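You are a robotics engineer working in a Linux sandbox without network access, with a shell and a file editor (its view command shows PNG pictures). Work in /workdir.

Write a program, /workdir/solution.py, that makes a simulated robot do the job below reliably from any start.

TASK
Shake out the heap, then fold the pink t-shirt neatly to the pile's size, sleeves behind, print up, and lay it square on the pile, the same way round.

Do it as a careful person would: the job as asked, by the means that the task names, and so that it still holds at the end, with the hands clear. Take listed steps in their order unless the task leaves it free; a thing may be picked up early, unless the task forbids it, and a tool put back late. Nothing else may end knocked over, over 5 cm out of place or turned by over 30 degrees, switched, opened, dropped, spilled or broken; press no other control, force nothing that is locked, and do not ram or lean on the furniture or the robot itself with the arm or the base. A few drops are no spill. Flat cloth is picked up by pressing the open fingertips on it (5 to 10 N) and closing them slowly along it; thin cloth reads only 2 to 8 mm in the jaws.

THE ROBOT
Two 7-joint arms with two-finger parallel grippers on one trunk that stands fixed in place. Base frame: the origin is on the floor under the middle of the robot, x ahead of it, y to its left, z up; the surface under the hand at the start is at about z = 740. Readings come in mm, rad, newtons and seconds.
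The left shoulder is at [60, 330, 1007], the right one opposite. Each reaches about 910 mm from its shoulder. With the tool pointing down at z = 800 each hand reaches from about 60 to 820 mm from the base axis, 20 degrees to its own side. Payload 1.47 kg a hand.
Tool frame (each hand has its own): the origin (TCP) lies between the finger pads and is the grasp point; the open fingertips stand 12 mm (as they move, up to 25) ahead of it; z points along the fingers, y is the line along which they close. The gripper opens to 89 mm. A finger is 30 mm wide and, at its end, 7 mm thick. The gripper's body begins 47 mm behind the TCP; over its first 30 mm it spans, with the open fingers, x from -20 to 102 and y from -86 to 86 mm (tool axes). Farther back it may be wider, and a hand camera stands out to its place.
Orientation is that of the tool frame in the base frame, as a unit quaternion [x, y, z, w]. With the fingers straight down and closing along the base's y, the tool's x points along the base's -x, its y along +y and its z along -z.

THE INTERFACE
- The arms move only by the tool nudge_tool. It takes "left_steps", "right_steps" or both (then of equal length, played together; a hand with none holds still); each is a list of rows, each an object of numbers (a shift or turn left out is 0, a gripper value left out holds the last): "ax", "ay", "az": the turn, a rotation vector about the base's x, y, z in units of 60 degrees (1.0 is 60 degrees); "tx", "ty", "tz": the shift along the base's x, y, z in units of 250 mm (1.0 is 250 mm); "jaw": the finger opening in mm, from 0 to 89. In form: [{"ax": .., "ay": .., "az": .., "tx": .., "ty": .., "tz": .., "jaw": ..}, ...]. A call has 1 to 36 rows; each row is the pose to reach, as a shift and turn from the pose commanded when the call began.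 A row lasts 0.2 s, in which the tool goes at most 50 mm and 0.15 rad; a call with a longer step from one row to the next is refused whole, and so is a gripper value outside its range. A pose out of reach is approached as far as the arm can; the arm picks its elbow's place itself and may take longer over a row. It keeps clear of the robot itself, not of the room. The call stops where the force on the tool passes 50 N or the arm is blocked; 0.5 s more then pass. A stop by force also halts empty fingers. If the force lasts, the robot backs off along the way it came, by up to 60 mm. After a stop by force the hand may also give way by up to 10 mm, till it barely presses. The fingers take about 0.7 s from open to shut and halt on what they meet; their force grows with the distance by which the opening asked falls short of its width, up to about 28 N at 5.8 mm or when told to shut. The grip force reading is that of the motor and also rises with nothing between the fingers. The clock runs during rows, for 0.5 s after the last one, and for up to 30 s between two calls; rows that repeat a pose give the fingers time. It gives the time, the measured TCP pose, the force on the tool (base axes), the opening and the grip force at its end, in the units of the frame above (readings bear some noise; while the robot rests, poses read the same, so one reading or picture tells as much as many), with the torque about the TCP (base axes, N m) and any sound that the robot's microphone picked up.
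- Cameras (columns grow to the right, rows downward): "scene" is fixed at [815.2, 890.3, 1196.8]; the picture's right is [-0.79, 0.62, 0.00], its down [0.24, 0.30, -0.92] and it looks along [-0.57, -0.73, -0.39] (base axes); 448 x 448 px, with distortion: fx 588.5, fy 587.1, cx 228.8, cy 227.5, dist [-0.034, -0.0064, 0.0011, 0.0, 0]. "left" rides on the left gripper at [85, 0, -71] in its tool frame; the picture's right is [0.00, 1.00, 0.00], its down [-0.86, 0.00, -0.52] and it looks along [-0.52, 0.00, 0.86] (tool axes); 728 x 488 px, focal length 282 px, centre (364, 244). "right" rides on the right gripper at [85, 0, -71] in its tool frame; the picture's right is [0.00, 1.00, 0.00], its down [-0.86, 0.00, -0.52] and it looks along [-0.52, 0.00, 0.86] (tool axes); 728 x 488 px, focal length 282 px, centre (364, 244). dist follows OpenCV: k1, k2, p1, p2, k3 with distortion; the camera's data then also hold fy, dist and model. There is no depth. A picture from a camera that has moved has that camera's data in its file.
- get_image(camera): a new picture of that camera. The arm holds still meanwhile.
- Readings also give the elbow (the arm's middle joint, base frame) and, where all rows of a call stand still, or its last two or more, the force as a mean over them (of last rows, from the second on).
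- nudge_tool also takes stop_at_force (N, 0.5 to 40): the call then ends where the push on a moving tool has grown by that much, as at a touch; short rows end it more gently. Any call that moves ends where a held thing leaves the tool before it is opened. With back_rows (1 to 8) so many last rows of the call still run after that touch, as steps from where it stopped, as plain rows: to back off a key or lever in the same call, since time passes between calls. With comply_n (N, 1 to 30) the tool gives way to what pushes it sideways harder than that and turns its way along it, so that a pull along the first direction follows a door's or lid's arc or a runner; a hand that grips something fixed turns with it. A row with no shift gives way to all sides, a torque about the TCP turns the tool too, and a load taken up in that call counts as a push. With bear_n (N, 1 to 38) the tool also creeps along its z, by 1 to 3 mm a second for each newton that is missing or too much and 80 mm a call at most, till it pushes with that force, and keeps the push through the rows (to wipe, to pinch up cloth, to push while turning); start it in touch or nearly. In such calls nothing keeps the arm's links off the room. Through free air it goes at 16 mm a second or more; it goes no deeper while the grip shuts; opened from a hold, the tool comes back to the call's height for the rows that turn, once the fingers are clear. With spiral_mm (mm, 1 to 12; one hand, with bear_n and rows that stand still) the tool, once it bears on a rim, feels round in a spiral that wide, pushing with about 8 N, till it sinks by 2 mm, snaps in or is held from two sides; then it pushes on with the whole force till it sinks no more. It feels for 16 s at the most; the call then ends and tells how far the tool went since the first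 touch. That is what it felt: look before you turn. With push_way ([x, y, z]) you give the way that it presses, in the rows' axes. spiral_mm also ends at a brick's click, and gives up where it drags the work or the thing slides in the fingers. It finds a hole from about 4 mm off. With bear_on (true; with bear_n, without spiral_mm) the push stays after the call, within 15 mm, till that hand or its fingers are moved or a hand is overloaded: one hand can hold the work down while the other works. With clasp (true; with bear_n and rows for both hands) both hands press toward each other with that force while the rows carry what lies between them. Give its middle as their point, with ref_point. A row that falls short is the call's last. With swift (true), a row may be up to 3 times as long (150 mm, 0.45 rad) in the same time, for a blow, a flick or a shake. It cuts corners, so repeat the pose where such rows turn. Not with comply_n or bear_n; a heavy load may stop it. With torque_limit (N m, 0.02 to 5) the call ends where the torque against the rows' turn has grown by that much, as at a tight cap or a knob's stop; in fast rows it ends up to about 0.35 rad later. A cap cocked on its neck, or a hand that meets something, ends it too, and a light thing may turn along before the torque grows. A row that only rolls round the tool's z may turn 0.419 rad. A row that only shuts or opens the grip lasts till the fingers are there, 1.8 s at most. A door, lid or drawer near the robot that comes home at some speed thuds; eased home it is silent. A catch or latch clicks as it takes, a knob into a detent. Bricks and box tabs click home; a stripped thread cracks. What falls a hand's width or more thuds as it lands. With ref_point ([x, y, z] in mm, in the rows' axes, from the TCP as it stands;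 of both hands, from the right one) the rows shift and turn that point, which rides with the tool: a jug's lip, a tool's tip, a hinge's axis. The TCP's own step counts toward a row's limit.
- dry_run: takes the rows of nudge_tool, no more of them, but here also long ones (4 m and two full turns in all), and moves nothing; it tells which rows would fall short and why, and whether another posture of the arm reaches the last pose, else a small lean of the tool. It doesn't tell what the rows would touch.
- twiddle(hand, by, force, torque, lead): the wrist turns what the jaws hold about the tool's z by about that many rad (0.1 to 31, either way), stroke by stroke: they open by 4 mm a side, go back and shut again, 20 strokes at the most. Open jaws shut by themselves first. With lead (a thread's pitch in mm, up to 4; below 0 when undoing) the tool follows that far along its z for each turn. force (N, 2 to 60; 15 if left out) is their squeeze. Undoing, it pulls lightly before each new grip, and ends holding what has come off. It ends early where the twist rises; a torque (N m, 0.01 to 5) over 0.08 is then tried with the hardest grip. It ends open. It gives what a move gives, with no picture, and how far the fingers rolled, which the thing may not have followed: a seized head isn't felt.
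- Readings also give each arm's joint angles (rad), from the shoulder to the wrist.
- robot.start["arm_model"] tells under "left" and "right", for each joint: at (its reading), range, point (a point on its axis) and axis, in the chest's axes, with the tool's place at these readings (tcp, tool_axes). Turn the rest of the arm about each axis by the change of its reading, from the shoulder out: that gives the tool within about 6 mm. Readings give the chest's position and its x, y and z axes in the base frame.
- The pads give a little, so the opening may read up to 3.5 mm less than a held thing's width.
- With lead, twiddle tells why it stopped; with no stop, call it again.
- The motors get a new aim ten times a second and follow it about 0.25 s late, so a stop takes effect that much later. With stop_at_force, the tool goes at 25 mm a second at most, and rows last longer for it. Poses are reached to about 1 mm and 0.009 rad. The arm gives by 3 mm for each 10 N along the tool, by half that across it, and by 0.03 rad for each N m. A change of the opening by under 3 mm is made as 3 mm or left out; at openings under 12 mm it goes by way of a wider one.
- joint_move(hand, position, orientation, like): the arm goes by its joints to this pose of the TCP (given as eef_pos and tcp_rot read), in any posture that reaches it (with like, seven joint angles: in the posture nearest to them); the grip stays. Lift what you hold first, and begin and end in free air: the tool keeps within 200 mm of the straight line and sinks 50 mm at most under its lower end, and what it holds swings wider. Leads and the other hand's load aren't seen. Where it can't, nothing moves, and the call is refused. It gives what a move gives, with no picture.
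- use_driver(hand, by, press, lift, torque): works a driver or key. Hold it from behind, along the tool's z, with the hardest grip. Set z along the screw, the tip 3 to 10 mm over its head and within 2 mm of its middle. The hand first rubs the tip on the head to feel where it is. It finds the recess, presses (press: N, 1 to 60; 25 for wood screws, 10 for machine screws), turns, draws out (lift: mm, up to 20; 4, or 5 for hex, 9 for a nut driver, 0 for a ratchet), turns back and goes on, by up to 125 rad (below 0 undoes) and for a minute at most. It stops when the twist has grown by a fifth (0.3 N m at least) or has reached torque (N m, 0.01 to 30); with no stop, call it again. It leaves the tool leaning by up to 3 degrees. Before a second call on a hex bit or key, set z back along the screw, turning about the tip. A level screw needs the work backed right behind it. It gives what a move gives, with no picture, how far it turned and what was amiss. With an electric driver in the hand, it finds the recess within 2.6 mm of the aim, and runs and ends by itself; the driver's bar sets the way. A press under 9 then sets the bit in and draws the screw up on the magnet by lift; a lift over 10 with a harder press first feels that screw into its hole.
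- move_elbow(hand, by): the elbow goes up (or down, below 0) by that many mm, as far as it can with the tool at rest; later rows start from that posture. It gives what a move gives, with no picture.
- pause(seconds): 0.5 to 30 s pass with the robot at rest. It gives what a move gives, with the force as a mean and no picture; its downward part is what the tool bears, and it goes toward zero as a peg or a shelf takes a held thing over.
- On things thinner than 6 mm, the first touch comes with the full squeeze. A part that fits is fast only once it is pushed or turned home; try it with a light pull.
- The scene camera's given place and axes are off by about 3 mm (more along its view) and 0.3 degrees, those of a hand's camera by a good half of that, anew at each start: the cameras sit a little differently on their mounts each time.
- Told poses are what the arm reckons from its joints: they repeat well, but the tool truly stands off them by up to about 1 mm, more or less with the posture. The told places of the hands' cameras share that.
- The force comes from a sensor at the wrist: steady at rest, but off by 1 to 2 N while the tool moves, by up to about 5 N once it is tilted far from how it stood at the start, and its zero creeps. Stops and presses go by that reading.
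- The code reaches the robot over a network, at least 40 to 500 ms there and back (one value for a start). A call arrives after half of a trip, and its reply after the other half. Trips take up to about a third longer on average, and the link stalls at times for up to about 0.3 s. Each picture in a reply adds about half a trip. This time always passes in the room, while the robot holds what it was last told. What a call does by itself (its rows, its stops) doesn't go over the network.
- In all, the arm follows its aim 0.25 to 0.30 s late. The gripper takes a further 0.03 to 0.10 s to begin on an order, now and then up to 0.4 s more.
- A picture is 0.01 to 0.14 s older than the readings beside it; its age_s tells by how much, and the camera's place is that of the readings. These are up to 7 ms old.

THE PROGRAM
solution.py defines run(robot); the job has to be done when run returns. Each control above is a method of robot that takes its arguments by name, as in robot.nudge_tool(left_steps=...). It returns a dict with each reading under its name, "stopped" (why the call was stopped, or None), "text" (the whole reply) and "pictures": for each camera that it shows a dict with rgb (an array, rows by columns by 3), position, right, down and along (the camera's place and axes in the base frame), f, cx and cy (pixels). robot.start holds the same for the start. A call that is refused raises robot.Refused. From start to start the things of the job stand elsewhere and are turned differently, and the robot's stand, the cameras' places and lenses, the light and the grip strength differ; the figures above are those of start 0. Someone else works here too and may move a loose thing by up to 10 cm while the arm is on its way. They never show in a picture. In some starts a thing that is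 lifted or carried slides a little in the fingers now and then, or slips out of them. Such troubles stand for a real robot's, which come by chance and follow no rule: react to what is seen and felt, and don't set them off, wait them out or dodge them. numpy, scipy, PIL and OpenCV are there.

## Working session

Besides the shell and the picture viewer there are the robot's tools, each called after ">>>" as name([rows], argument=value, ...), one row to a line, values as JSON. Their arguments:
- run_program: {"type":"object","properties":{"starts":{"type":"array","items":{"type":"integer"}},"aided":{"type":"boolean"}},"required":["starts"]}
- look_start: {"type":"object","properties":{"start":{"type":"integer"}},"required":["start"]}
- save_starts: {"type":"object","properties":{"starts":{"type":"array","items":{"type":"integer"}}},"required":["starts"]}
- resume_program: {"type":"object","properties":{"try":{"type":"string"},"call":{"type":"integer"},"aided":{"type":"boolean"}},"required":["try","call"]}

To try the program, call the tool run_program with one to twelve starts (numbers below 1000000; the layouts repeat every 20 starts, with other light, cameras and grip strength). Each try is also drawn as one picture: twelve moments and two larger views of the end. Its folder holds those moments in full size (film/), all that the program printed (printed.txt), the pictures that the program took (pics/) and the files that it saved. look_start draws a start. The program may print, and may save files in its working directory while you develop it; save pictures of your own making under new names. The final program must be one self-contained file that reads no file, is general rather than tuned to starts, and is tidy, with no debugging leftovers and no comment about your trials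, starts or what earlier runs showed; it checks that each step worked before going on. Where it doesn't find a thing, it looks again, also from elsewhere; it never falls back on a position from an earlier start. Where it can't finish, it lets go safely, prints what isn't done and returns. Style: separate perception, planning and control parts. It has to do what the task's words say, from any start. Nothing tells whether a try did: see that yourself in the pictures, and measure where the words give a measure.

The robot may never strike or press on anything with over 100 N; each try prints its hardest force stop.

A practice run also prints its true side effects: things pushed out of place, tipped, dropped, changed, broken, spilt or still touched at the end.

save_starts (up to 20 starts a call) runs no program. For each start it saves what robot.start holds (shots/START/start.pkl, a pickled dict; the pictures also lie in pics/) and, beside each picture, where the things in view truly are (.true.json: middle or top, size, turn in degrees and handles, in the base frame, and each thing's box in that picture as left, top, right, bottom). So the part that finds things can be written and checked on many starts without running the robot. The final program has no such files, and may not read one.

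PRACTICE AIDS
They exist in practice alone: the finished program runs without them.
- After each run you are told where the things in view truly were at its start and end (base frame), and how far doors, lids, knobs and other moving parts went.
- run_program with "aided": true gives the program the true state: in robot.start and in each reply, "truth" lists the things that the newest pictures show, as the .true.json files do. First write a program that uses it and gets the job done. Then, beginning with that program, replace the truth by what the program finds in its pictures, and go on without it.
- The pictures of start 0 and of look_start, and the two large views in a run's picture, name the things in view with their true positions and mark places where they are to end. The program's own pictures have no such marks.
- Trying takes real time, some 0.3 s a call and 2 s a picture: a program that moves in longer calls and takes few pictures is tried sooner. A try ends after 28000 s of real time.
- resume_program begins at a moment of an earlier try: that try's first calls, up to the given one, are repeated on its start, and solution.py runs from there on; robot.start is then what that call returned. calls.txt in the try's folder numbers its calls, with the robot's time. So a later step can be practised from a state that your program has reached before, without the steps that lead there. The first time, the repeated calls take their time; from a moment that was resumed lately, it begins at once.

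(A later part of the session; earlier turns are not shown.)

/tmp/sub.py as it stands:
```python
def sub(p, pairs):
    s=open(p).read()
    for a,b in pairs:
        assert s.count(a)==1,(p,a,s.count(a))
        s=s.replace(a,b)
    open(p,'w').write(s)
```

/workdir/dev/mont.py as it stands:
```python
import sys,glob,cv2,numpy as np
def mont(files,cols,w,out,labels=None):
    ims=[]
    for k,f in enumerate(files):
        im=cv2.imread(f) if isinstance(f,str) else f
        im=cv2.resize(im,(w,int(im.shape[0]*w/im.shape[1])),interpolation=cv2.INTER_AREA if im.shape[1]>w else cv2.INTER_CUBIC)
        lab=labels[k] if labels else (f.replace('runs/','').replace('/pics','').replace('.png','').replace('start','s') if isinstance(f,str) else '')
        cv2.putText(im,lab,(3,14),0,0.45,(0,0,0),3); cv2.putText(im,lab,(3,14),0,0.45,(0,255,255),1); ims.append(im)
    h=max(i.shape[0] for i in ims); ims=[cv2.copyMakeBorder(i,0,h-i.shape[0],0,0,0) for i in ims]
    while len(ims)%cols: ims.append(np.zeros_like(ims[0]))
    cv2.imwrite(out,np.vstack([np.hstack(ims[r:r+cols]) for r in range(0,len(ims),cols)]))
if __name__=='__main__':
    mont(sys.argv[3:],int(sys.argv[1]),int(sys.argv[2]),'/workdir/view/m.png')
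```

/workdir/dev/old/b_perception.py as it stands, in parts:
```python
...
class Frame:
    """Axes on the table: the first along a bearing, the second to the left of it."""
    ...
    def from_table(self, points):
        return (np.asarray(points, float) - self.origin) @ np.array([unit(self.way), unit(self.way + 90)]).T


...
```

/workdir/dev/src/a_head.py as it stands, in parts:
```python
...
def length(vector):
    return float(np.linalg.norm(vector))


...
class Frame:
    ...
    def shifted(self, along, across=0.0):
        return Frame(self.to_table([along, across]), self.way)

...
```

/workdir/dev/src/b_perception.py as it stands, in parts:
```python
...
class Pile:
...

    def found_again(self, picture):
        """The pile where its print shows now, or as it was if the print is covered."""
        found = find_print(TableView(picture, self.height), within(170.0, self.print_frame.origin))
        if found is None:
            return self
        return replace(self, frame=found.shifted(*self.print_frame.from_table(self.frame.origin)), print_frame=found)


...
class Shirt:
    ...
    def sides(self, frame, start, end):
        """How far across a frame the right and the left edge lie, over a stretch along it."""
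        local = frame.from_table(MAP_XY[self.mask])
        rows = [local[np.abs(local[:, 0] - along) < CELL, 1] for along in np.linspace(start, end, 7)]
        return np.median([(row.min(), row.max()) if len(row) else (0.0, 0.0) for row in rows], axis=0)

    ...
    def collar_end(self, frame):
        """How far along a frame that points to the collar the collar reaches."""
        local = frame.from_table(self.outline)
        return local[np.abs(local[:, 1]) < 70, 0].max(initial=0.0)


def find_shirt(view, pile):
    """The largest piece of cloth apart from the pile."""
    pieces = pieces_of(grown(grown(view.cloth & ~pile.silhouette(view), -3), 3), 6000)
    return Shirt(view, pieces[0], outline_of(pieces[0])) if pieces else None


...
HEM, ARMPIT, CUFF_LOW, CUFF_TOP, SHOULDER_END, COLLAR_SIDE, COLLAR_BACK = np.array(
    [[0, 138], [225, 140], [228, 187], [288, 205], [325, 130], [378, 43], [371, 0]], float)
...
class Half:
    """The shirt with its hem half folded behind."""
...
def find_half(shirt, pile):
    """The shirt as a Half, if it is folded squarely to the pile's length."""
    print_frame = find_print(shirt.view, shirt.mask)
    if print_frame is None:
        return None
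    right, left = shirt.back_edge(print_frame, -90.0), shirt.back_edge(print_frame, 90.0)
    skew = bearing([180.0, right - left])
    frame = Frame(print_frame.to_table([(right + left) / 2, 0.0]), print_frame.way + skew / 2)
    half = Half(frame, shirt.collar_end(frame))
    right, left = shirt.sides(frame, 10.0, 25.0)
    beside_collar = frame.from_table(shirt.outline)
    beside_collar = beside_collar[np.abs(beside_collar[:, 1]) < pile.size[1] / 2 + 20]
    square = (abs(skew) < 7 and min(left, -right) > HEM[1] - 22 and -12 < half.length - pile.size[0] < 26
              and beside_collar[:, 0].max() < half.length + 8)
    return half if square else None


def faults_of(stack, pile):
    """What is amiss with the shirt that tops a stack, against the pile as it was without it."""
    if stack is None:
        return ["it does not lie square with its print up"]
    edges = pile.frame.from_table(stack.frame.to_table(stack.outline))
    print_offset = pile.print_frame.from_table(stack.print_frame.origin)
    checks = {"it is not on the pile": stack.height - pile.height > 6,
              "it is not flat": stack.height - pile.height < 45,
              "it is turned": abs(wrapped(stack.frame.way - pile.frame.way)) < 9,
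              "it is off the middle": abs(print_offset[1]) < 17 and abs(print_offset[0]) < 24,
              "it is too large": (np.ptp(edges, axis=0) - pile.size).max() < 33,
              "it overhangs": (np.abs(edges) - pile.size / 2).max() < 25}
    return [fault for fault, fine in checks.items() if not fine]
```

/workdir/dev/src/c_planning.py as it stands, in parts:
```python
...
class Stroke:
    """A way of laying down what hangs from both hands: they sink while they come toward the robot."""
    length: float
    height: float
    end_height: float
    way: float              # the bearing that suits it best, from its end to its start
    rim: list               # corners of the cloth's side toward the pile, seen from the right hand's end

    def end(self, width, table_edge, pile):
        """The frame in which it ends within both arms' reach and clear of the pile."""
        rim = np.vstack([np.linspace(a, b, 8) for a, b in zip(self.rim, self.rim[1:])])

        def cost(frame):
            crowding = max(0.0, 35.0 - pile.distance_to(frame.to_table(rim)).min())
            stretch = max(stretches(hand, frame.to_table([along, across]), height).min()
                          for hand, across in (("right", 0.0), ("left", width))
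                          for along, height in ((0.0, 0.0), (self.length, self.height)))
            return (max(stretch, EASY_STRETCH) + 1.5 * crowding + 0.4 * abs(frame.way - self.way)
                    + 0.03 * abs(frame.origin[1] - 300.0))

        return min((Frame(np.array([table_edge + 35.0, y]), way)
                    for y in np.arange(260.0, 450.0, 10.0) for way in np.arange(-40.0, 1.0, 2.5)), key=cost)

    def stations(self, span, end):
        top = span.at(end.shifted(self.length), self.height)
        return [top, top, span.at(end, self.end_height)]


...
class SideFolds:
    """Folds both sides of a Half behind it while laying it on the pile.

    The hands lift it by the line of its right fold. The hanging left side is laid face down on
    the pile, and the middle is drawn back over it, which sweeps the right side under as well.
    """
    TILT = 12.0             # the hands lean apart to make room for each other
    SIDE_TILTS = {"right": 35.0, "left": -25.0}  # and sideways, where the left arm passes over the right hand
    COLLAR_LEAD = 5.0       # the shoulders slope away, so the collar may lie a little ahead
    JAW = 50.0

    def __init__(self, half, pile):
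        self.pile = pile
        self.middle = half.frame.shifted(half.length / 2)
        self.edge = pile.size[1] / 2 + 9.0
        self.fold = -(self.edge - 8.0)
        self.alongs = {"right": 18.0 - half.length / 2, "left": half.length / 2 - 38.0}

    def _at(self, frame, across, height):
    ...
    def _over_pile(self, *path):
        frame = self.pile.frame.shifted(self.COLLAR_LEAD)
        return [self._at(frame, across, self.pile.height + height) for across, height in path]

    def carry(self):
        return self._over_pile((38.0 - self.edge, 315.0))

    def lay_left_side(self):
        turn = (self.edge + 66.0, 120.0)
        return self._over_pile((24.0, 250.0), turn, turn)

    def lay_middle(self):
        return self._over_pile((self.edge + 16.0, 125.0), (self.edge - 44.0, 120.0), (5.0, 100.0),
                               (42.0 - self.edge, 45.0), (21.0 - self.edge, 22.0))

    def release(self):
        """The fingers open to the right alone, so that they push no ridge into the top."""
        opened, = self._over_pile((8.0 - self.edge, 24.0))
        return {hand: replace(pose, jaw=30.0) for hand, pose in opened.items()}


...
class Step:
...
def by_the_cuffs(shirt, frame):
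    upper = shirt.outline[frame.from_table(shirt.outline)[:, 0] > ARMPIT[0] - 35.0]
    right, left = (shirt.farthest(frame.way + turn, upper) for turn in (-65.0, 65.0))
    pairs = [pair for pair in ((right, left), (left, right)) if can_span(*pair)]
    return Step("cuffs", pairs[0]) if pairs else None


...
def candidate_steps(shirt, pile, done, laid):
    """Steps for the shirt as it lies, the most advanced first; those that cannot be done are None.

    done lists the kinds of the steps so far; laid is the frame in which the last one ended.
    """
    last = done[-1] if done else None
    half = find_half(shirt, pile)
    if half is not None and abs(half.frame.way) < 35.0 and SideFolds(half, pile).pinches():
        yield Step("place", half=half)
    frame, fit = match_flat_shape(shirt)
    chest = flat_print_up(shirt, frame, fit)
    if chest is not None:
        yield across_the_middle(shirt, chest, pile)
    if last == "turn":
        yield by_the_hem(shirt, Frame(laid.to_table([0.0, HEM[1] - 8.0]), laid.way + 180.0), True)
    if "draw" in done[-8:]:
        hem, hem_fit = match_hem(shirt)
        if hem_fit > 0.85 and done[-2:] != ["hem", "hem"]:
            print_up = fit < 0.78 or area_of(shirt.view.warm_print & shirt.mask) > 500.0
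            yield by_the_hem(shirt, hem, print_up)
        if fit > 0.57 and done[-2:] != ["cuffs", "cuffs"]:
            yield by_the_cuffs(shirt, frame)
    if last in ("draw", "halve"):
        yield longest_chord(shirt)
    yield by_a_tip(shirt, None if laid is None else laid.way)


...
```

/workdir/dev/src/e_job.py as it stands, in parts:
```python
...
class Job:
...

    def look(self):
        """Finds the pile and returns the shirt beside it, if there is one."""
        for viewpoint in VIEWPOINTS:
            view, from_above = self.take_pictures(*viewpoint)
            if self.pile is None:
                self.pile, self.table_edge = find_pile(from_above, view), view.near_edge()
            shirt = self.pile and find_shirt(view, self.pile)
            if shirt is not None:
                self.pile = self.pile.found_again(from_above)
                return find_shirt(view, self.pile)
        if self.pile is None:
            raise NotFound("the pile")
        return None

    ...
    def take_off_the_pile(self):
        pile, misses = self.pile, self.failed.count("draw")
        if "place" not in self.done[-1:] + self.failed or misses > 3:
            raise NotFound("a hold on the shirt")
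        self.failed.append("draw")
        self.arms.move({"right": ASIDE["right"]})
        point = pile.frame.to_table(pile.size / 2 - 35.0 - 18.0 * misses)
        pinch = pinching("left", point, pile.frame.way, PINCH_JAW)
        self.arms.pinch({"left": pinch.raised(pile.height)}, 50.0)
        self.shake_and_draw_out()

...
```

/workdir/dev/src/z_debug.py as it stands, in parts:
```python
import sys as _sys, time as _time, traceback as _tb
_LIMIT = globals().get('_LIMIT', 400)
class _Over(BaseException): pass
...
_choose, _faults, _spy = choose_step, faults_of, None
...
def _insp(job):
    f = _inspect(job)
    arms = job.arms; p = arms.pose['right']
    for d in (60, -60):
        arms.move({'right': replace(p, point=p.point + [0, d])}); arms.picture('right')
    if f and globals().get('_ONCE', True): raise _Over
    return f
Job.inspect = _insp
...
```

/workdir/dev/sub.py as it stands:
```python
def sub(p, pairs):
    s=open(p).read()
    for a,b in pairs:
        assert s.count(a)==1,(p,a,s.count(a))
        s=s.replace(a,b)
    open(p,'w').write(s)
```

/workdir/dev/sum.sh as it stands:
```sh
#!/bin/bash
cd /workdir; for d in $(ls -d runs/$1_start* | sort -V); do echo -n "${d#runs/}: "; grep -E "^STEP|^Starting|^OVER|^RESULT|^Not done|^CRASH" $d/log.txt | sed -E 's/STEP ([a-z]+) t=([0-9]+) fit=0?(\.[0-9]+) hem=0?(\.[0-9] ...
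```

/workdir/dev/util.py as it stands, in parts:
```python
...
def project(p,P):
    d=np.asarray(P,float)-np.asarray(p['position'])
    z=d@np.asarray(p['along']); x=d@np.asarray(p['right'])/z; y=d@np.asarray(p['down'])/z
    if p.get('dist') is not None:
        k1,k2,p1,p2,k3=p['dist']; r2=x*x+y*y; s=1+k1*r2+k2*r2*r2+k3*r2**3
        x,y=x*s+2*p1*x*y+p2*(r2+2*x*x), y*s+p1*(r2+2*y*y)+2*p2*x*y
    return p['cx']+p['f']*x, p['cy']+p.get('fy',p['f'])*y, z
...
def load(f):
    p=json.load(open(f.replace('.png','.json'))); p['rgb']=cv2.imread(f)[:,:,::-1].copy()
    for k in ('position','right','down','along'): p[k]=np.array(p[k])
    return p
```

View /workdir/view/m.png

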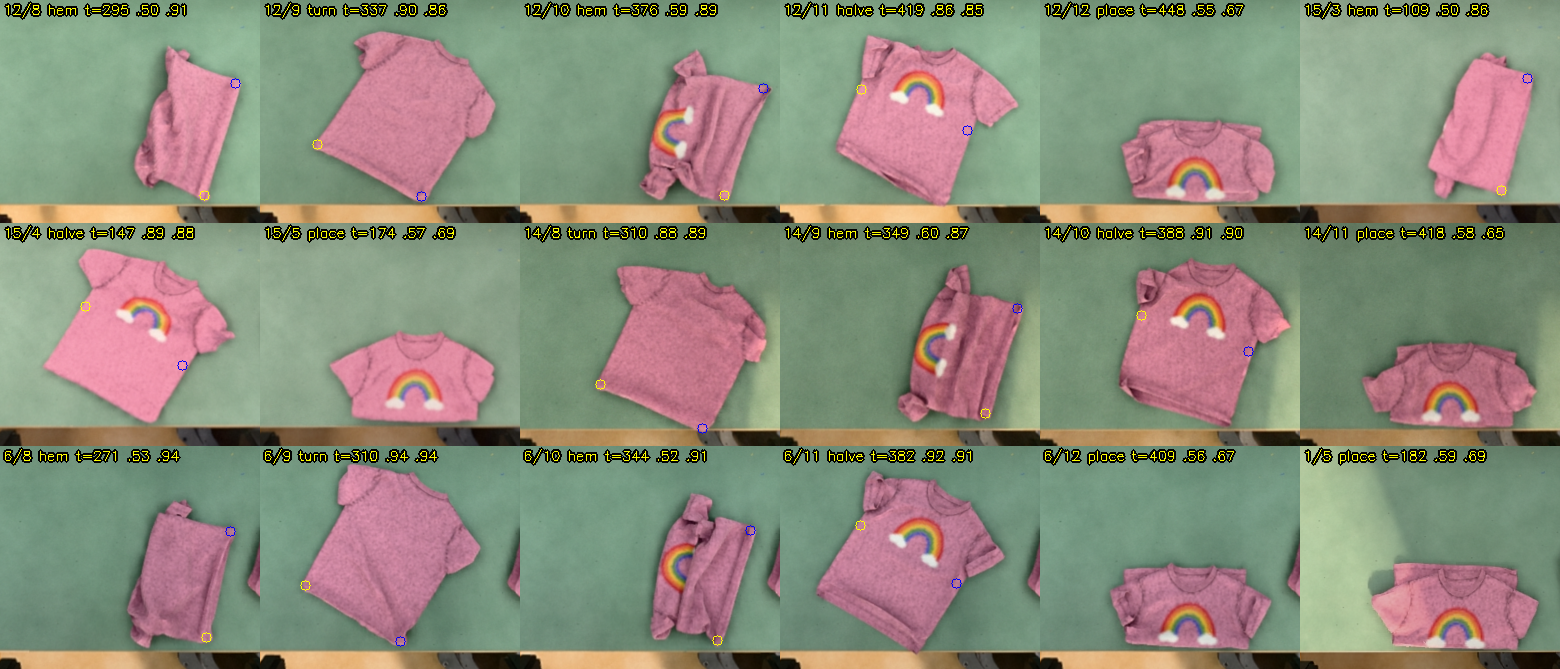

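```bash
cd /workdir/dev; python3 - <<'E'
from sub import sub
sub('src/b_perception.py',[
('''    length: float


def find_half''','''    length: float
    left_reach: float       # how far the left sleeve sticks out from the middle


def find_half'''),
('''    half = Half(frame, shirt.collar_end(frame))
    right, left = shirt.sides(frame, 10.0, 25.0)
    beside_collar = frame.from_table(shirt.outline)
    beside_collar = beside_collar[np.abs(beside_collar[:, 1]) < pile.size[1] / 2 + 20]
''','''    outline = frame.from_table(shirt.outline)
    half = Half(frame, shirt.collar_end(frame), outline[:, 1].max())
    right, left = shirt.sides(frame, 10.0, 25.0)
    beside_collar = outline[np.abs(outline[:, 1]) < pile.size[1] / 2 + 20]
'''),
("-12 < half.length - pile.size[0] < 26","-12 < half.length - pile.size[0] < 23"),
("(np.abs(edges) - pile.size / 2).max() < 25}","(np.abs(edges) - pile.size / 2).max() < 21}"),
("(np.ptp(edges, axis=0) - pile.size).max() < 33","(np.ptp(edges, axis=0) - pile.size).max() < 32"),
])
sub('src/c_planning.py',[
("    COLLAR_LEAD = 5.0       # the shoulders slope away, so the collar may lie a little ahead\n",
 "    TWIST = 3.0             # the collar's end is drawn farther than the fold's; this evens it out\n"),
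('''        self.edge = pile.size[1] / 2 + 9.0
        self.fold = -(self.edge - 8.0)
        self.alongs = {"right": 18.0 - half.length / 2, "left": half.length / 2 - 38.0}
''','''        self.edge = pile.size[1] / 2 + 5.0
        self.fold = -(self.edge - 8.0)
        both_halves_end = min(half.length - 38.0, COLLAR_BACK[0] - half.length - 17.0)
        self.alongs = {"right": 18.0 - half.length / 2, "left": both_halves_end - half.length / 2}
        # Without a sleeve to land first and hold it back, the side would come down too far out.
        self.sleeve_lack = 0.7 * np.clip(CUFF_TOP[1] - 10.0 - half.left_reach, 0.0, 35.0)
'''),
("        frame = self.pile.frame.shifted(self.COLLAR_LEAD)\n","        frame = Frame(self.pile.frame.origin, self.pile.frame.way + self.TWIST).shifted(2.0)\n"),
("return self._over_pile((38.0 - self.edge, 315.0))","return self._over_pile((32.0 - self.edge - self.sleeve_lack, 315.0))"),
("turn = (self.edge + 66.0, 120.0)\n        return self._over_pile((24.0, 250.0), turn, turn)",
 "turn = (self.edge + 62.0 - self.sleeve_lack, 120.0)\n        return self._over_pile((17.0 - self.sleeve_lack, 250.0), turn, turn)"),
("(21.0 - self.edge, 22.0))","(22.0 - self.edge, 22.0))"),
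("self._over_pile((8.0 - self.edge, 24.0))","self._over_pile((12.0 - self.edge, 24.0))"),
('''    return Step("cuffs", pairs[0]) if pairs else None''','''    return Step("cuffs", pairs[0]) if pairs and length(left - right) > 1.5 * CUFF_TOP[1] else None'''),
('''    if "draw" in done[-8:]:
''','''    if "draw" in done[-8:-1] and last != "draw":
'''),
('if last in ("draw", "halve"):','if last in ("draw", "halve"):'),
])
sub('src/e_job.py',[
('''        """Finds the pile and returns the shirt beside it, if there is one."""
''','''        """Finds the pile and returns the shirt beside it, if there is one."""
'''),
('''            shirt = self.pile and find_shirt(view, self.pile)
''','''            shirt = self.pile and find_shirt(view, self.pile.topped() if self.may_be_on_the_pile() else self.pile)
'''),
('''    def look(self):''','''    def may_be_on_the_pile(self):
        return "place" in self.done[-1:] + self.failed

    def look(self):'''),
('''        if "place" not in self.done[-1:] + self.failed or misses > 3:''','''        if not self.may_be_on_the_pile() or misses > 3:'''),
])
sub('src/b_perception.py',[
('''    def found_again(self''','''    def topped(self):
        """The room that it takes up with a badly folded shirt on it."""
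        return replace(self, size=self.size + 40.0, height=self.height + 45.0)

    def found_again(self''')])
sub('src/z_debug.py',[
("    if f and globals().get('_ONCE', True): raise _Over\n","    if not f and job.done.count('place') == 1 and _spy.t < globals().get('_REDO', 0): print('FORCED'); return ['forced']\n    if f and _spy.t > _LIMIT - 150: raise _Over\n"),
("_LIMIT', 400","_LIMIT', 520"),
])
E
echo "_REDO = 265" > src/x4.py; ./build.sh x4.py; cd ..; python3 dev/replay.py 7 $(ls runs/019_start7/pics/*left.png | tail -n +2) 2>&1 | tail -22
```

```text
STEP draw t=7 fit=0.26 hem=0.60 [[393.0, 380.0]] 
STEP stretch t=27 fit=0.48 hem=0.66 [[395.0, 339.0], [441.0, 707.0]] 
joint_move left [-0.3  0.   0.   1.4  0.   1.6 -0.5] [-0.4 -0.1 -0.   1.5  0.1  1.6 -0.4]
STEP cuffs t=52 fit=0.67 hem=0.72 [[310.0, 309.0], [665.0, 507.0]] 
STEP turn t=76 fit=0.66 hem=0.93 [[519.0, 289.0], [630.0, 505.0]] 
STEP hem t=101 fit=0.50 hem=0.88 [[590.0, 246.0], [329.0, 310.0]] 
STEP halve t=127 fit=0.90 hem=0.89 [[462.0, 271.0], [569.0, 519.0]] 
STEP place t=145 fit=0.55 hem=0.64 [] Half(frame=Frame(origin=array([296.9838749 , 435.09955282]), way=-0.8312574703060729), length=np.float64(197.79475694661963), left_reach=np.float64(204.3736176033769))
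joint_move right [0.9 0.  0.  1.7 0.  1.5 0.3] [ 0.9 -0.1  0.1  1.8 -0.2  1.3  1. ]
PILE [440.0, 39.4] 2.6 [184.0, 166.0] 40.7
RESULT [] h 19 turn -0.1 print [-1.0, -2.0] lo [-90.0, -80.0] hi [82.0, 76.0]
FORCED
joint_move left [-0.7  0.   0.   1.   0.   1.8 -0.9] [-0.8  0.2 -0.1  1.   0.2  1.7 -0.8]
Not done: a hold on the shirt was not found
```

>>> run_program(starts=[29,33,39,22,24,27,23,28,30,32,36,35], aided=true)

```text
start 29: the program ran to its end; ended at 273 s after 94 calls; force stops 0; side effects: none; picture: runs/023_start29/film.png
truly, at the start (base frame, mm): pink t-shirt middle [518.0, 389.0, 765.0], its own corners (two of the hem, then the upper outer ends) [[540.0, 366.0, 741.0], [620.0, 364.0, 741.0], [579.0, 336.0, 745.0], [466.0, 420.0, 748.0]], the middle of its top edge [557.0, 288.0, 742.0], 25% lying open; folded pink t-shirt middle [450.0, 79.0, 770.0], turned -111.0 degrees; folded pink t-shirt middle [453.0, 81.0, 750.0], turned -114.0 degrees
truly, at the end (base frame, mm): pink t-shirt middle [440.0, 78.0, 795.0], its own corners (two of the hem, then the upper outer ends) [[502.0, 55.0, 782.0], [510.0, 17.0, 782.0], [468.0, 100.0, 791.0], [452.0, 54.0, 782.0]], the middle of its top edge [530.0, 28.0, 785.0], 28% lying open; folded pink t-shirt middle [450.0, 79.0, 770.0], turned -111.0 degrees; folded pink t-shirt middle [453.0, 81.0, 750.0], turned -114.0 degrees

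start 33: the program ran to its end; ended at 530 s after 187 calls; force stops 0; side effects: none; picture: runs/023_start33/film.png
truly, at the start (base frame, mm): pink t-shirt middle [518.0, 389.0, 765.0], its own corners (two of the hem, then the upper outer ends) [[539.0, 365.0, 741.0], [619.0, 358.0, 741.0], [577.0, 332.0, 745.0], [469.0, 424.0, 748.0]], the middle of its top edge [551.0, 286.0, 742.0], 25% lying open; folded pink t-shirt middle [524.0, 71.0, 770.0], turned -109.0 degrees; folded pink t-shirt middle [527.0, 74.0, 750.0], turned -112.0 degrees
truly, at the end (base frame, mm): pink t-shirt middle [450.0, 461.0, 747.0], its own corners (two of the hem, then the upper outer ends) [[553.0, 454.0, 756.0], [463.0, 701.0, 753.0], [648.0, 494.0, 745.0], [333.0, 284.0, 776.0]], the middle of its top edge [482.0, 329.0, 742.0], 59% lying open; folded pink t-shirt middle [524.0, 71.0, 770.0], turned -109.0 degrees; folded pink t-shirt middle [527.0, 74.0, 750.0], turned -112.0 degrees

start 39: the program ran to its end; ended at 545 s after 200 calls; force stops 0; side effects: none; picture: runs/023_start39/film.png
truly, at the start (base frame, mm): pink t-shirt middle [514.0, 380.0, 765.0], its own corners (two of the hem, then the upper outer ends) [[545.0, 383.0, 741.0], [597.0, 444.0, 741.0], [594.0, 395.0, 745.0], [457.0, 359.0, 748.0]], the middle of its top edge [617.0, 347.0, 742.0], 24% lying open; folded pink t-shirt middle [517.0, 80.0, 770.0], turned -126.0 degrees; folded pink t-shirt middle [518.0, 84.0, 750.0], turned -129.0 degrees
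truly, at the end (base frame, mm): pink t-shirt middle [508.0, 482.0, 747.0], its own corners (two of the hem, then the upper outer ends) [[308.0, 438.0, 741.0], [437.0, 683.0, 750.0], [699.0, 612.0, 745.0], [468.0, 293.0, 741.0]], the middle of its top edge [643.0, 393.0, 743.0], 84% lying open; folded pink t-shirt middle [517.0, 80.0, 770.0], turned -126.0 degrees; folded pink t-shirt middle [518.0, 84.0, 750.0], turned -129.0 degrees

start 22: the program ran to its end; ended at 602 s after 225 calls; force stops 0; side effects: none; picture: runs/023_start22/film.png
truly, at the start (base frame, mm): pink t-shirt middle [536.0, 381.0, 765.0], its own corners (two of the hem, then the upper outer ends) [[505.0, 376.0, 741.0], [456.0, 313.0, 741.0], [457.0, 362.0, 745.0], [592.0, 404.0, 748.0]], the middle of its top edge [432.0, 409.0, 742.0], 25% lying open; folded pink t-shirt middle [429.0, 29.0, 770.0], turned -95.0 degrees; folded pink t-shirt middle [434.0, 34.0, 750.0], turned -98.0 degrees
truly, at the end (base frame, mm): pink t-shirt middle [414.0, 24.0, 793.0], its own corners (two of the hem, then the upper outer ends) [[503.0, 40.0, 782.0], [497.0, -36.0, 787.0], [429.0, 39.0, 785.0], [416.0, 13.0, 783.0]], the middle of its top edge [510.0, 11.0, 788.0], 31% lying open; folded pink t-shirt middle [429.0, 29.0, 770.0], turned -95.0 degrees; folded pink t-shirt middle [434.0, 34.0, 750.0], turned -98.0 degrees

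start 24: the program ran to its end; ended at 513 s after 191 calls; force stops 0; side effects: none; picture: runs/023_start24/film.png
truly, at the start (base frame, mm): pink t-shirt middle [519.0, 390.0, 765.0], its own corners (two of the hem, then the upper outer ends) [[537.0, 364.0, 741.0], [616.0, 348.0, 741.0], [571.0, 327.0, 745.0], [474.0, 430.0, 748.0]], the middle of its top edge [540.0, 284.0, 742.0], 25% lying open; folded pink t-shirt middle [450.0, 31.0, 770.0], turned -73.0 degrees; folded pink t-shirt middle [453.0, 41.0, 750.0], turned -76.0 degrees
truly, at the end (base frame, mm): pink t-shirt middle [446.0, 25.0, 794.0], its own corners (two of the hem, then the upper outer ends) [[515.0, 85.0, 782.0], [522.0, 28.0, 782.0], [453.0, 53.0, 786.0], [469.0, 12.0, 782.0]], the middle of its top edge [546.0, 47.0, 783.0], 30% lying open; folded pink t-shirt middle [450.0, 31.0, 770.0], turned -73.0 degrees; folded pink t-shirt middle [453.0, 41.0, 750.0], turned -76.0 degrees

start 27: the program ran to its end; ended at 273 s after 94 calls; force stops 0; side effects: none; picture: runs/023_start27/film.png
truly, at the start (base frame, mm): pink t-shirt middle [515.0, 385.0, 765.0], its own corners (two of the hem, then the upper outer ends) [[544.0, 373.0, 741.0], [618.0, 405.0, 741.0], [593.0, 363.0, 745.0], [455.0, 392.0, 748.0]], the middle of its top edge [593.0, 310.0, 742.0], 25% lying open; folded pink t-shirt middle [445.0, 41.0, 770.0], turned -88.0 degrees; folded pink t-shirt middle [451.0, 46.0, 750.0], turned -90.0 degrees
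truly, at the end (base frame, mm): pink t-shirt middle [439.0, 34.0, 793.0], its own corners (two of the hem, then the upper outer ends) [[533.0, 64.0, 782.0], [524.0, 1.0, 782.0], [451.0, 61.0, 791.0], [454.0, 12.0, 782.0]], the middle of its top edge [534.0, 35.0, 788.0], 30% lying open; folded pink t-shirt middle [445.0, 41.0, 770.0], turned -88.0 degrees; folded pink t-shirt middle [451.0, 46.0, 750.0], turned -90.0 degrees

start 23: the program ran to its end; ended at 441 s after 155 calls; force stops 0; side effects: none; picture: runs/023_start23/film.png
truly, at the start (base frame, mm): pink t-shirt middle [516.0, 376.0, 763.0], its own corners (two of the hem, then the upper outer ends) [[427.0, 393.0, 742.0], [468.0, 311.0, 755.0], [533.0, 274.0, 750.0], [524.0, 483.0, 741.0]], the middle of its top edge [601.0, 303.0, 753.0], 24% lying open; folded pink t-shirt middle [509.0, 62.0, 770.0], turned -84.0 degrees; folded pink t-shirt middle [515.0, 70.0, 750.0], turned -87.0 degrees
truly, at the end (base frame, mm): pink t-shirt middle [505.0, 57.0, 793.0], its own corners (two of the hem, then the upper outer ends) [[597.0, 99.0, 782.0], [592.0, 37.0, 782.0], [526.0, 80.0, 790.0], [518.0, 38.0, 782.0]], the middle of its top edge [603.0, 63.0, 789.0], 30% lying open; folded pink t-shirt middle [509.0, 62.0, 770.0], turned -84.0 degrees; folded pink t-shirt middle [515.0, 70.0, 750.0], turned -87.0 degrees

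start 28: the program ran to its end; ended at 325 s after 116 calls; force stops 0; side effects: none; picture: runs/023_start28/film.png
truly, at the start (base frame, mm): pink t-shirt middle [534.0, 382.0, 763.0], its own corners (two of the hem, then the upper outer ends) [[615.0, 338.0, 742.0], [600.0, 429.0, 755.0], [549.0, 484.0, 750.0], [495.0, 282.0, 741.0]], the middle of its top edge [475.0, 476.0, 753.0], 24% lying open; folded pink t-shirt middle [447.0, 13.0, 770.0], turned -80.0 degrees; folded pink t-shirt middle [451.0, 22.0, 750.0], turned -82.0 degrees
truly, at the end (base frame, mm): pink t-shirt middle [447.0, 12.0, 793.0], its own corners (two of the hem, then the upper outer ends) [[533.0, 54.0, 782.0], [547.0, -9.0, 787.0], [444.0, 26.0, 792.0], [461.0, -4.0, 782.0]], the middle of its top edge [536.0, 31.0, 788.0], 31% lying open; folded pink t-shirt middle [447.0, 13.0, 770.0], turned -80.0 degrees; folded pink t-shirt middle [451.0, 22.0, 750.0], turned -82.0 degrees

start 30: the program ran to its end; ended at 596 s after 214 calls; force stops 0; side effects: none; picture: runs/023_start30/film.png
truly, at the start (base frame, mm): pink t-shirt middle [533.0, 374.0, 763.0], its own corners (two of the hem, then the upper outer ends) [[556.0, 286.0, 742.0], [612.0, 359.0, 755.0], [617.0, 433.0, 750.0], [433.0, 334.0, 741.0]], the middle of its top edge [560.0, 482.0, 753.0], 24% lying open; folded pink t-shirt middle [438.0, 46.0, 770.0], turned -102.0 degrees; folded pink t-shirt middle [443.0, 50.0, 750.0], turned -105.0 degrees
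truly, at the end (base frame, mm): pink t-shirt middle [421.0, 38.0, 793.0], its own corners (two of the hem, then the upper outer ends) [[478.0, 28.0, 787.0], [464.0, -37.0, 786.0], [445.0, 56.0, 791.0], [439.0, 2.0, 782.0]], the middle of its top edge [525.0, 15.0, 782.0], 29% lying open; folded pink t-shirt middle [438.0, 46.0, 770.0], turned -102.0 degrees; folded pink t-shirt middle [443.0, 50.0, 750.0], turned -105.0 degrees

start 32: the program ran to its end; ended at 379 s after 143 calls; force stops 0; side effects: none; picture: runs/023_start32/film.png
truly, at the start (base frame, mm): pink t-shirt middle [524.0, 390.0, 763.0], its own corners (two of the hem, then the upper outer ends) [[575.0, 465.0, 742.0], [483.0, 459.0, 755.0], [424.0, 414.0, 750.0], [620.0, 341.0, 741.0]], the middle of its top edge [425.0, 339.0, 753.0], 24% lying open; folded pink t-shirt middle [490.0, 40.0, 770.0], turned -81.0 degrees; folded pink t-shirt middle [495.0, 50.0, 750.0], turned -84.0 degrees
truly, at the end (base frame, mm): pink t-shirt middle [477.0, 33.0, 794.0], its own corners (two of the hem, then the upper outer ends) [[559.0, 60.0, 782.0], [569.0, -8.0, 784.0], [491.0, 55.0, 789.0], [483.0, 10.0, 782.0]], the middle of its top edge [564.0, 49.0, 789.0], 29% lying open; folded pink t-shirt middle [490.0, 40.0, 770.0], turned -81.0 degrees; folded pink t-shirt middle [495.0, 50.0, 750.0], turned -84.0 degrees

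start 36: the program ran to its end; ended at 277 s after 94 calls; force stops 0; side effects: none; picture: runs/023_start36/film.png
truly, at the start (base frame, mm): pink t-shirt middle [516.0, 377.0, 763.0], its own corners (two of the hem, then the upper outer ends) [[430.0, 408.0, 742.0], [458.0, 321.0, 755.0], [516.0, 274.0, 750.0], [540.0, 482.0, 741.0]], the middle of its top edge [588.0, 293.0, 753.0], 24% lying open; folded pink t-shirt middle [456.0, 22.0, 770.0], turned -72.0 degrees; folded pink t-shirt middle [459.0, 32.0, 750.0], turned -74.0 degrees
truly, at the end (base frame, mm): pink t-shirt middle [447.0, 17.0, 793.0], its own corners (two of the hem, then the upper outer ends) [[523.0, 66.0, 782.0], [560.0, 12.0, 782.0], [444.0, 43.0, 793.0], [464.0, 13.0, 787.0]], the middle of its top edge [537.0, 30.0, 790.0], 31% lying open; folded pink t-shirt middle [456.0, 22.0, 770.0], turned -72.0 degrees; folded pink t-shirt middle [459.0, 32.0, 750.0], turned -74.0 degrees

start 35: the program ran to its end; ended at 278 s after 94 calls; force stops 0; side effects: none; picture: runs/023_start35/film.png
truly, at the start (base frame, mm): pink t-shirt middle [516.0, 383.0, 763.0], its own corners (two of the hem, then the upper outer ends) [[468.0, 461.0, 742.0], [436.0, 375.0, 755.0], [452.0, 303.0, 750.0], [600.0, 450.0, 741.0]], the middle of its top edge [520.0, 272.0, 753.0], 24% lying open; folded pink t-shirt middle [498.0, 52.0, 770.0], turned -86.0 degrees; folded pink t-shirt middle [504.0, 58.0, 750.0], turned -89.0 degrees
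truly, at the end (base frame, mm): pink t-shirt middle [491.0, 51.0, 795.0], its own corners (two of the hem, then the upper outer ends) [[577.0, 79.0, 782.0], [574.0, 31.0, 782.0], [508.0, 87.0, 792.0], [481.0, 44.0, 783.0]], the middle of its top edge [589.0, 53.0, 790.0], 29% lying open; folded pink t-shirt middle [498.0, 52.0, 770.0], turned -86.0 degrees; folded pink t-shirt middle [504.0, 58.0, 750.0], turned -89.0 degrees
```

```bash
cd /workdir; sed -i 's/\^STEP|/^STEP|^FORCED|/' dev/sum.sh; dev/sum.sh 023
```

```text
023_start22: draw(.26,.59) stretch(.35,.67) turn(.68,.92) hem(.50,.87) halve(.93,.90) place(.57,.70) RESULT ['it does not lie square with its print up'] stretch(.27,.70) draw(.33,.70) stretch(.28,.52) turn(.65,.94) hem(.47,.88) turn(.91,.92) hem(.58,.91) halve(.93,.94) place(.54,.74) RESULT ['it does not lie square with its print up'] OVER 
023_start23: draw(.26,.55) stretch(.29,.49) draw(.36,.73) stretch(.32,.75) cuffs(.62,.68) turn(.75,.94) hem(.50,.88) turn(.92,.92) hem(.55,.88) hem(.89,.92) halve(.92,.91) place(.55,.66) RESULT [] h 28 turn 4.9 print [1.0, 0.0] lo [-92.0, -93.0] hi [104.0, 87.0] 
023_start24: draw(.26,.59) stretch(.36,.62) turn(.68,.94) hem(.50,.85) halve(.93,.92) place(.56,.63) RESULT [] h 25 turn 2.9 print [8.0, -7.0] lo [-96.0, -94.0] hi [103.0, 93.0] FORCED stretch(.27,.74) cuffs(.77,.67) cuffs(.79,.67) turn(.83,.89) hem(.56,.92) halve(.89,.93) place(.56,.65) RESULT [] h 27 turn -1.4 print [9.0, -4.0] lo [-99.0, -97.0] hi [105.0, 91.0] 
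023_start27: draw(.26,.59) stretch(.42,.62) cuffs(.68,.70) turn(.72,.94) hem(.49,.86) halve(.91,.87) place(.55,.68) RESULT [] h 31 turn 1.5 print [2.0, -3.0] lo [-99.0, -98.0] hi [98.0, 85.0] 
023_start28: draw(.25,.54) stretch(.38,.62) draw(.53,.62) stretch(.35,.80) draw(.85,.72) stretch(.46,.63) hem(.78,.91) halve(.89,.89) place(.57,.73) RESULT [] h 26 turn -0.0 print [-3.0, -2.0] lo [-93.0, -96.0] hi [106.0, 91.0] 
023_start29: draw(.26,.59) stretch(.45,.69) cuffs(.69,.69) turn(.70,.94) hem(.50,.89) halve(.90,.92) place(.55,.64) RESULT [] h 45 turn 1.7 print [10.0, -4.0] lo [-102.0, -87.0] hi [95.0, 79.0] 
023_start30: draw(.25,.54) stretch(.39,.66) draw(.50,.67) stretch(.34,.74) draw(.45,.66) stretch(.33,.68) draw(.68,.74) stretch(.51,.77) !the cloth has left the fingers stretch(.45,.60) draw(.43,.68) stretch(.41,.61) draw(.36,.70) stretch(.43,.63) turn(.77,.94) hem(.49,.87) halve(.90,.94) place(.54,.74) RESULT [] h 32 turn 0.2 print [2.0, -10.0] lo [-112.0, -100.0] hi [98.0, 79.0] 
023_start32: draw(.26,.54) stretch(.40,.66) draw(.58,.71) stretch(.41,.70) turn(.77,.92) hem(.50,.84) turn(.88,.92) hem(.58,.95) hem(.82,.93) halve(.92,.94) place(.55,.72) RESULT [] h 27 turn 6.0 print [-7.0, -8.0] lo [-109.0, -99.0] hi [100.0, 86.0] 
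023_start33: draw(.26,.59) stretch(.39,.65) turn(.71,.94) hem(.50,.80) halve(.93,.89) place(.57,.67) RESULT ['it does not lie square with its print up'] stretch(.30,.70) draw(.34,.77) stretch(.27,.59) draw(.38,.70) stretch(.35,.68) draw(.40,.75) stretch(.41,.75) cuffs(.62,.66) OVER 
023_start35: draw(.26,.54) stretch(.48,.68) cuffs(.66,.68) turn(.70,.88) hem(.49,.81) halve(.93,.92) place(.55,.63) RESULT [] h 32 turn 0.3 print [4.0, -6.0] lo [-93.0, -93.0] hi [100.0, 87.0] 
023_start36: draw(.26,.55) stretch(.53,.63) cuffs(.70,.67) turn(.70,.88) hem(.53,.92) halve(.92,.92) place(.57,.74) RESULT [] h 29 turn 0.8 print [-8.0, -5.0] lo [-101.0, -96.0] hi [98.0, 90.0] 
023_start39: draw(.26,.59) stretch(.51,.66) turn(.67,.92) hem(.49,.91) halve(.93,.90) place(.55,.64) RESULT [] h 23 turn 7.7 print [7.0, -6.0] lo [-109.0, -95.0] hi [105.0, 101.0] FORCED stretch(.30,.66) draw(.39,.80) stretch(.34,.71) draw(.52,.72) stretch(.51,.67) cuffs(.65,.64) turn(.70,.94) hem(.50,.87) turn(.89,.91) OVER 
```

```bash
cd /workdir; cat > dev/fin.py <<'E'
"""fin.py COLS W NNN: every inspection (right camera's picture at height 66) with the true pile outline, and truth figures"""
import sys,glob,re,json; sys.path.insert(0,'/workdir/dev')
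from util import *
from mont import mont
ims=[];names=[];W=int(sys.argv[2])
for d in sorted(sum([glob.glob(f'/workdir/runs/{a}*') for a in sys.argv[3:]],[])):
    s=int(d.split('start')[-1])
    T=json.load(open(f'/workdir/shots/{s%20}/pics/000_right.true.json'))['things']
    P=sorted([t for t in T if 'folded' in t['name']],key=lambda t:-t['centre'][2])[0]
    a=np.radians(P['yaw']+90); R=np.array([[np.cos(a),np.sin(a)],[-np.sin(a),np.cos(a)]]); c=np.array(P['centre'][:2])
    f=lambda p:((np.array(p)[...,:2]-c)@R.T).round().astype(int).tolist()
    F=[x for x in sorted(glob.glob(d+'/pics/*right.png')) if not x.endswith('000_right.png')]; n=-1; t=None
    for l in open(d+'/log.txt'):
        if re.search(r'PIC\d+ right',l): n+=1
        m=re.search(r"left (\{'own.*\})",l)
        if m: t=eval(m.group(1))
        if l.startswith('STEP place'): hl=re.findall(r'float64.(\d+)',l); hw=re.search(r'way=(\S+?)\)',l).group(1)[:4]
        if l.startswith('RESULT'):
            p=load(F[n]); g=np.linspace(135,-135,W); U,V=np.meshgrid(g,g,indexing='ij'); X=c+np.stack([U,V],-1)@R
            u,v,_=project(p,np.dstack([X,np.full_like(U,803)])); im=cv2.remap(p['rgb'],u.astype('f4'),v.astype('f4'),cv2.INTER_CUBIC)[:,:,::-1].copy()
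            k=lambda x:int((135-x)/270*W); cv2.rectangle(im,(k(90),k(99.5)),(k(-90),k(-99.5)),(0,255,255),1)
            ims.append(im); names.append(f'{s} '+('ok' if 'RESULT []' in l else 'REJ'))
            if t: print(s,'half',hl,hw,'corn',f(t['corners']),'neck',f(t['neck']),'hem',f(t['own_corners'][:2]),'top',t['top_z'])
mont(ims,int(sys.argv[1]),W,'/workdir/view/m.png',names)
E
python3 dev/fin.py 5 300 023
```

```text
22 half ['194', '198'] -2.8 corn [[-84, -94], [88, -88], [94, 77], [-88, 85]] neck [84, -13] hem [[80, 21], [82, -52]] top 825.0
22 half ['196', '178'] -2.5 corn [[-85, -92], [92, -91], [88, 74], [-101, 83]] neck [82, -11] hem [[73, 17], [73, -59]] top 818.0
23 half ['199', '181'] -0.5 corn [[-89, 83], [-95, -80], [77, -95], [99, 74]] neck [94, -9] hem [[91, 28], [80, -34]] top 816.0
24 half ['199', '202'] -1.0 corn [[-86, 81], [-92, -86], [89, -81], [74, 95]] neck [94, -16] hem [[74, 27], [78, -30]] top 824.0
24 half ['207', '193'] -2.9 corn [[-85, 82], [-84, -89], [89, -85], [81, 89]] neck [96, -13] hem [[78, 33], [68, -24]] top 826.0
27 half ['196', '190'] -0.5 corn [[-84, 72], [-90, -85], [89, -93], [99, 69]] neck [89, -9] hem [[89, 20], [78, -43]] top 829.0
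28 half ['207', '175'] -3.3 corn [[-83, 86], [-68, -96], [111, -77], [104, 87]] neck [91, 3] hem [[92, 26], [95, -38]] top 820.0
29 half ['199', '190'] -1.8 corn [[-94, -83], [84, -83], [75, 79], [-95, 62]] neck [93, -19] hem [[57, -4], [78, -36]] top 832.0
30 half ['205', '175'] -2.2 corn [[-93, -89], [80, -93], [77, 73], [-111, 63]] neck [92, -13] hem [[43, -10], [43, -77]] top 819.0
32 half ['196', '182'] -2.0 corn [[-106, 71], [-95, -88], [98, -80], [84, 82]] neck [74, -3] hem [[71, 9], [71, -60]] top 816.0
33 half ['195', '204'] -2.0 corn [[-96, -88], [79, -86], [80, 79], [-70, 96]] neck [68, -2] hem [[68, 28], [68, -46]] top 832.0
35 half ['196', '191'] -2.2 corn [[-92, 77], [-93, -86], [82, -85], [93, 71]] neck [91, -6] hem [[81, 20], [74, -27]] top 831.0
36 half ['203', '181'] -2.6 corn [[-87, 94], [-86, -92], [97, -83], [89, 83]] neck [80, -17] hem [[77, 21], [96, -42]] top 818.0
39 half ['199', '194'] -1.7 corn [[-78, -94], [84, -83], [72, 93], [-104, 95]] neck [91, -6] hem [[61, 42], [61, -58]] top 821.0
```

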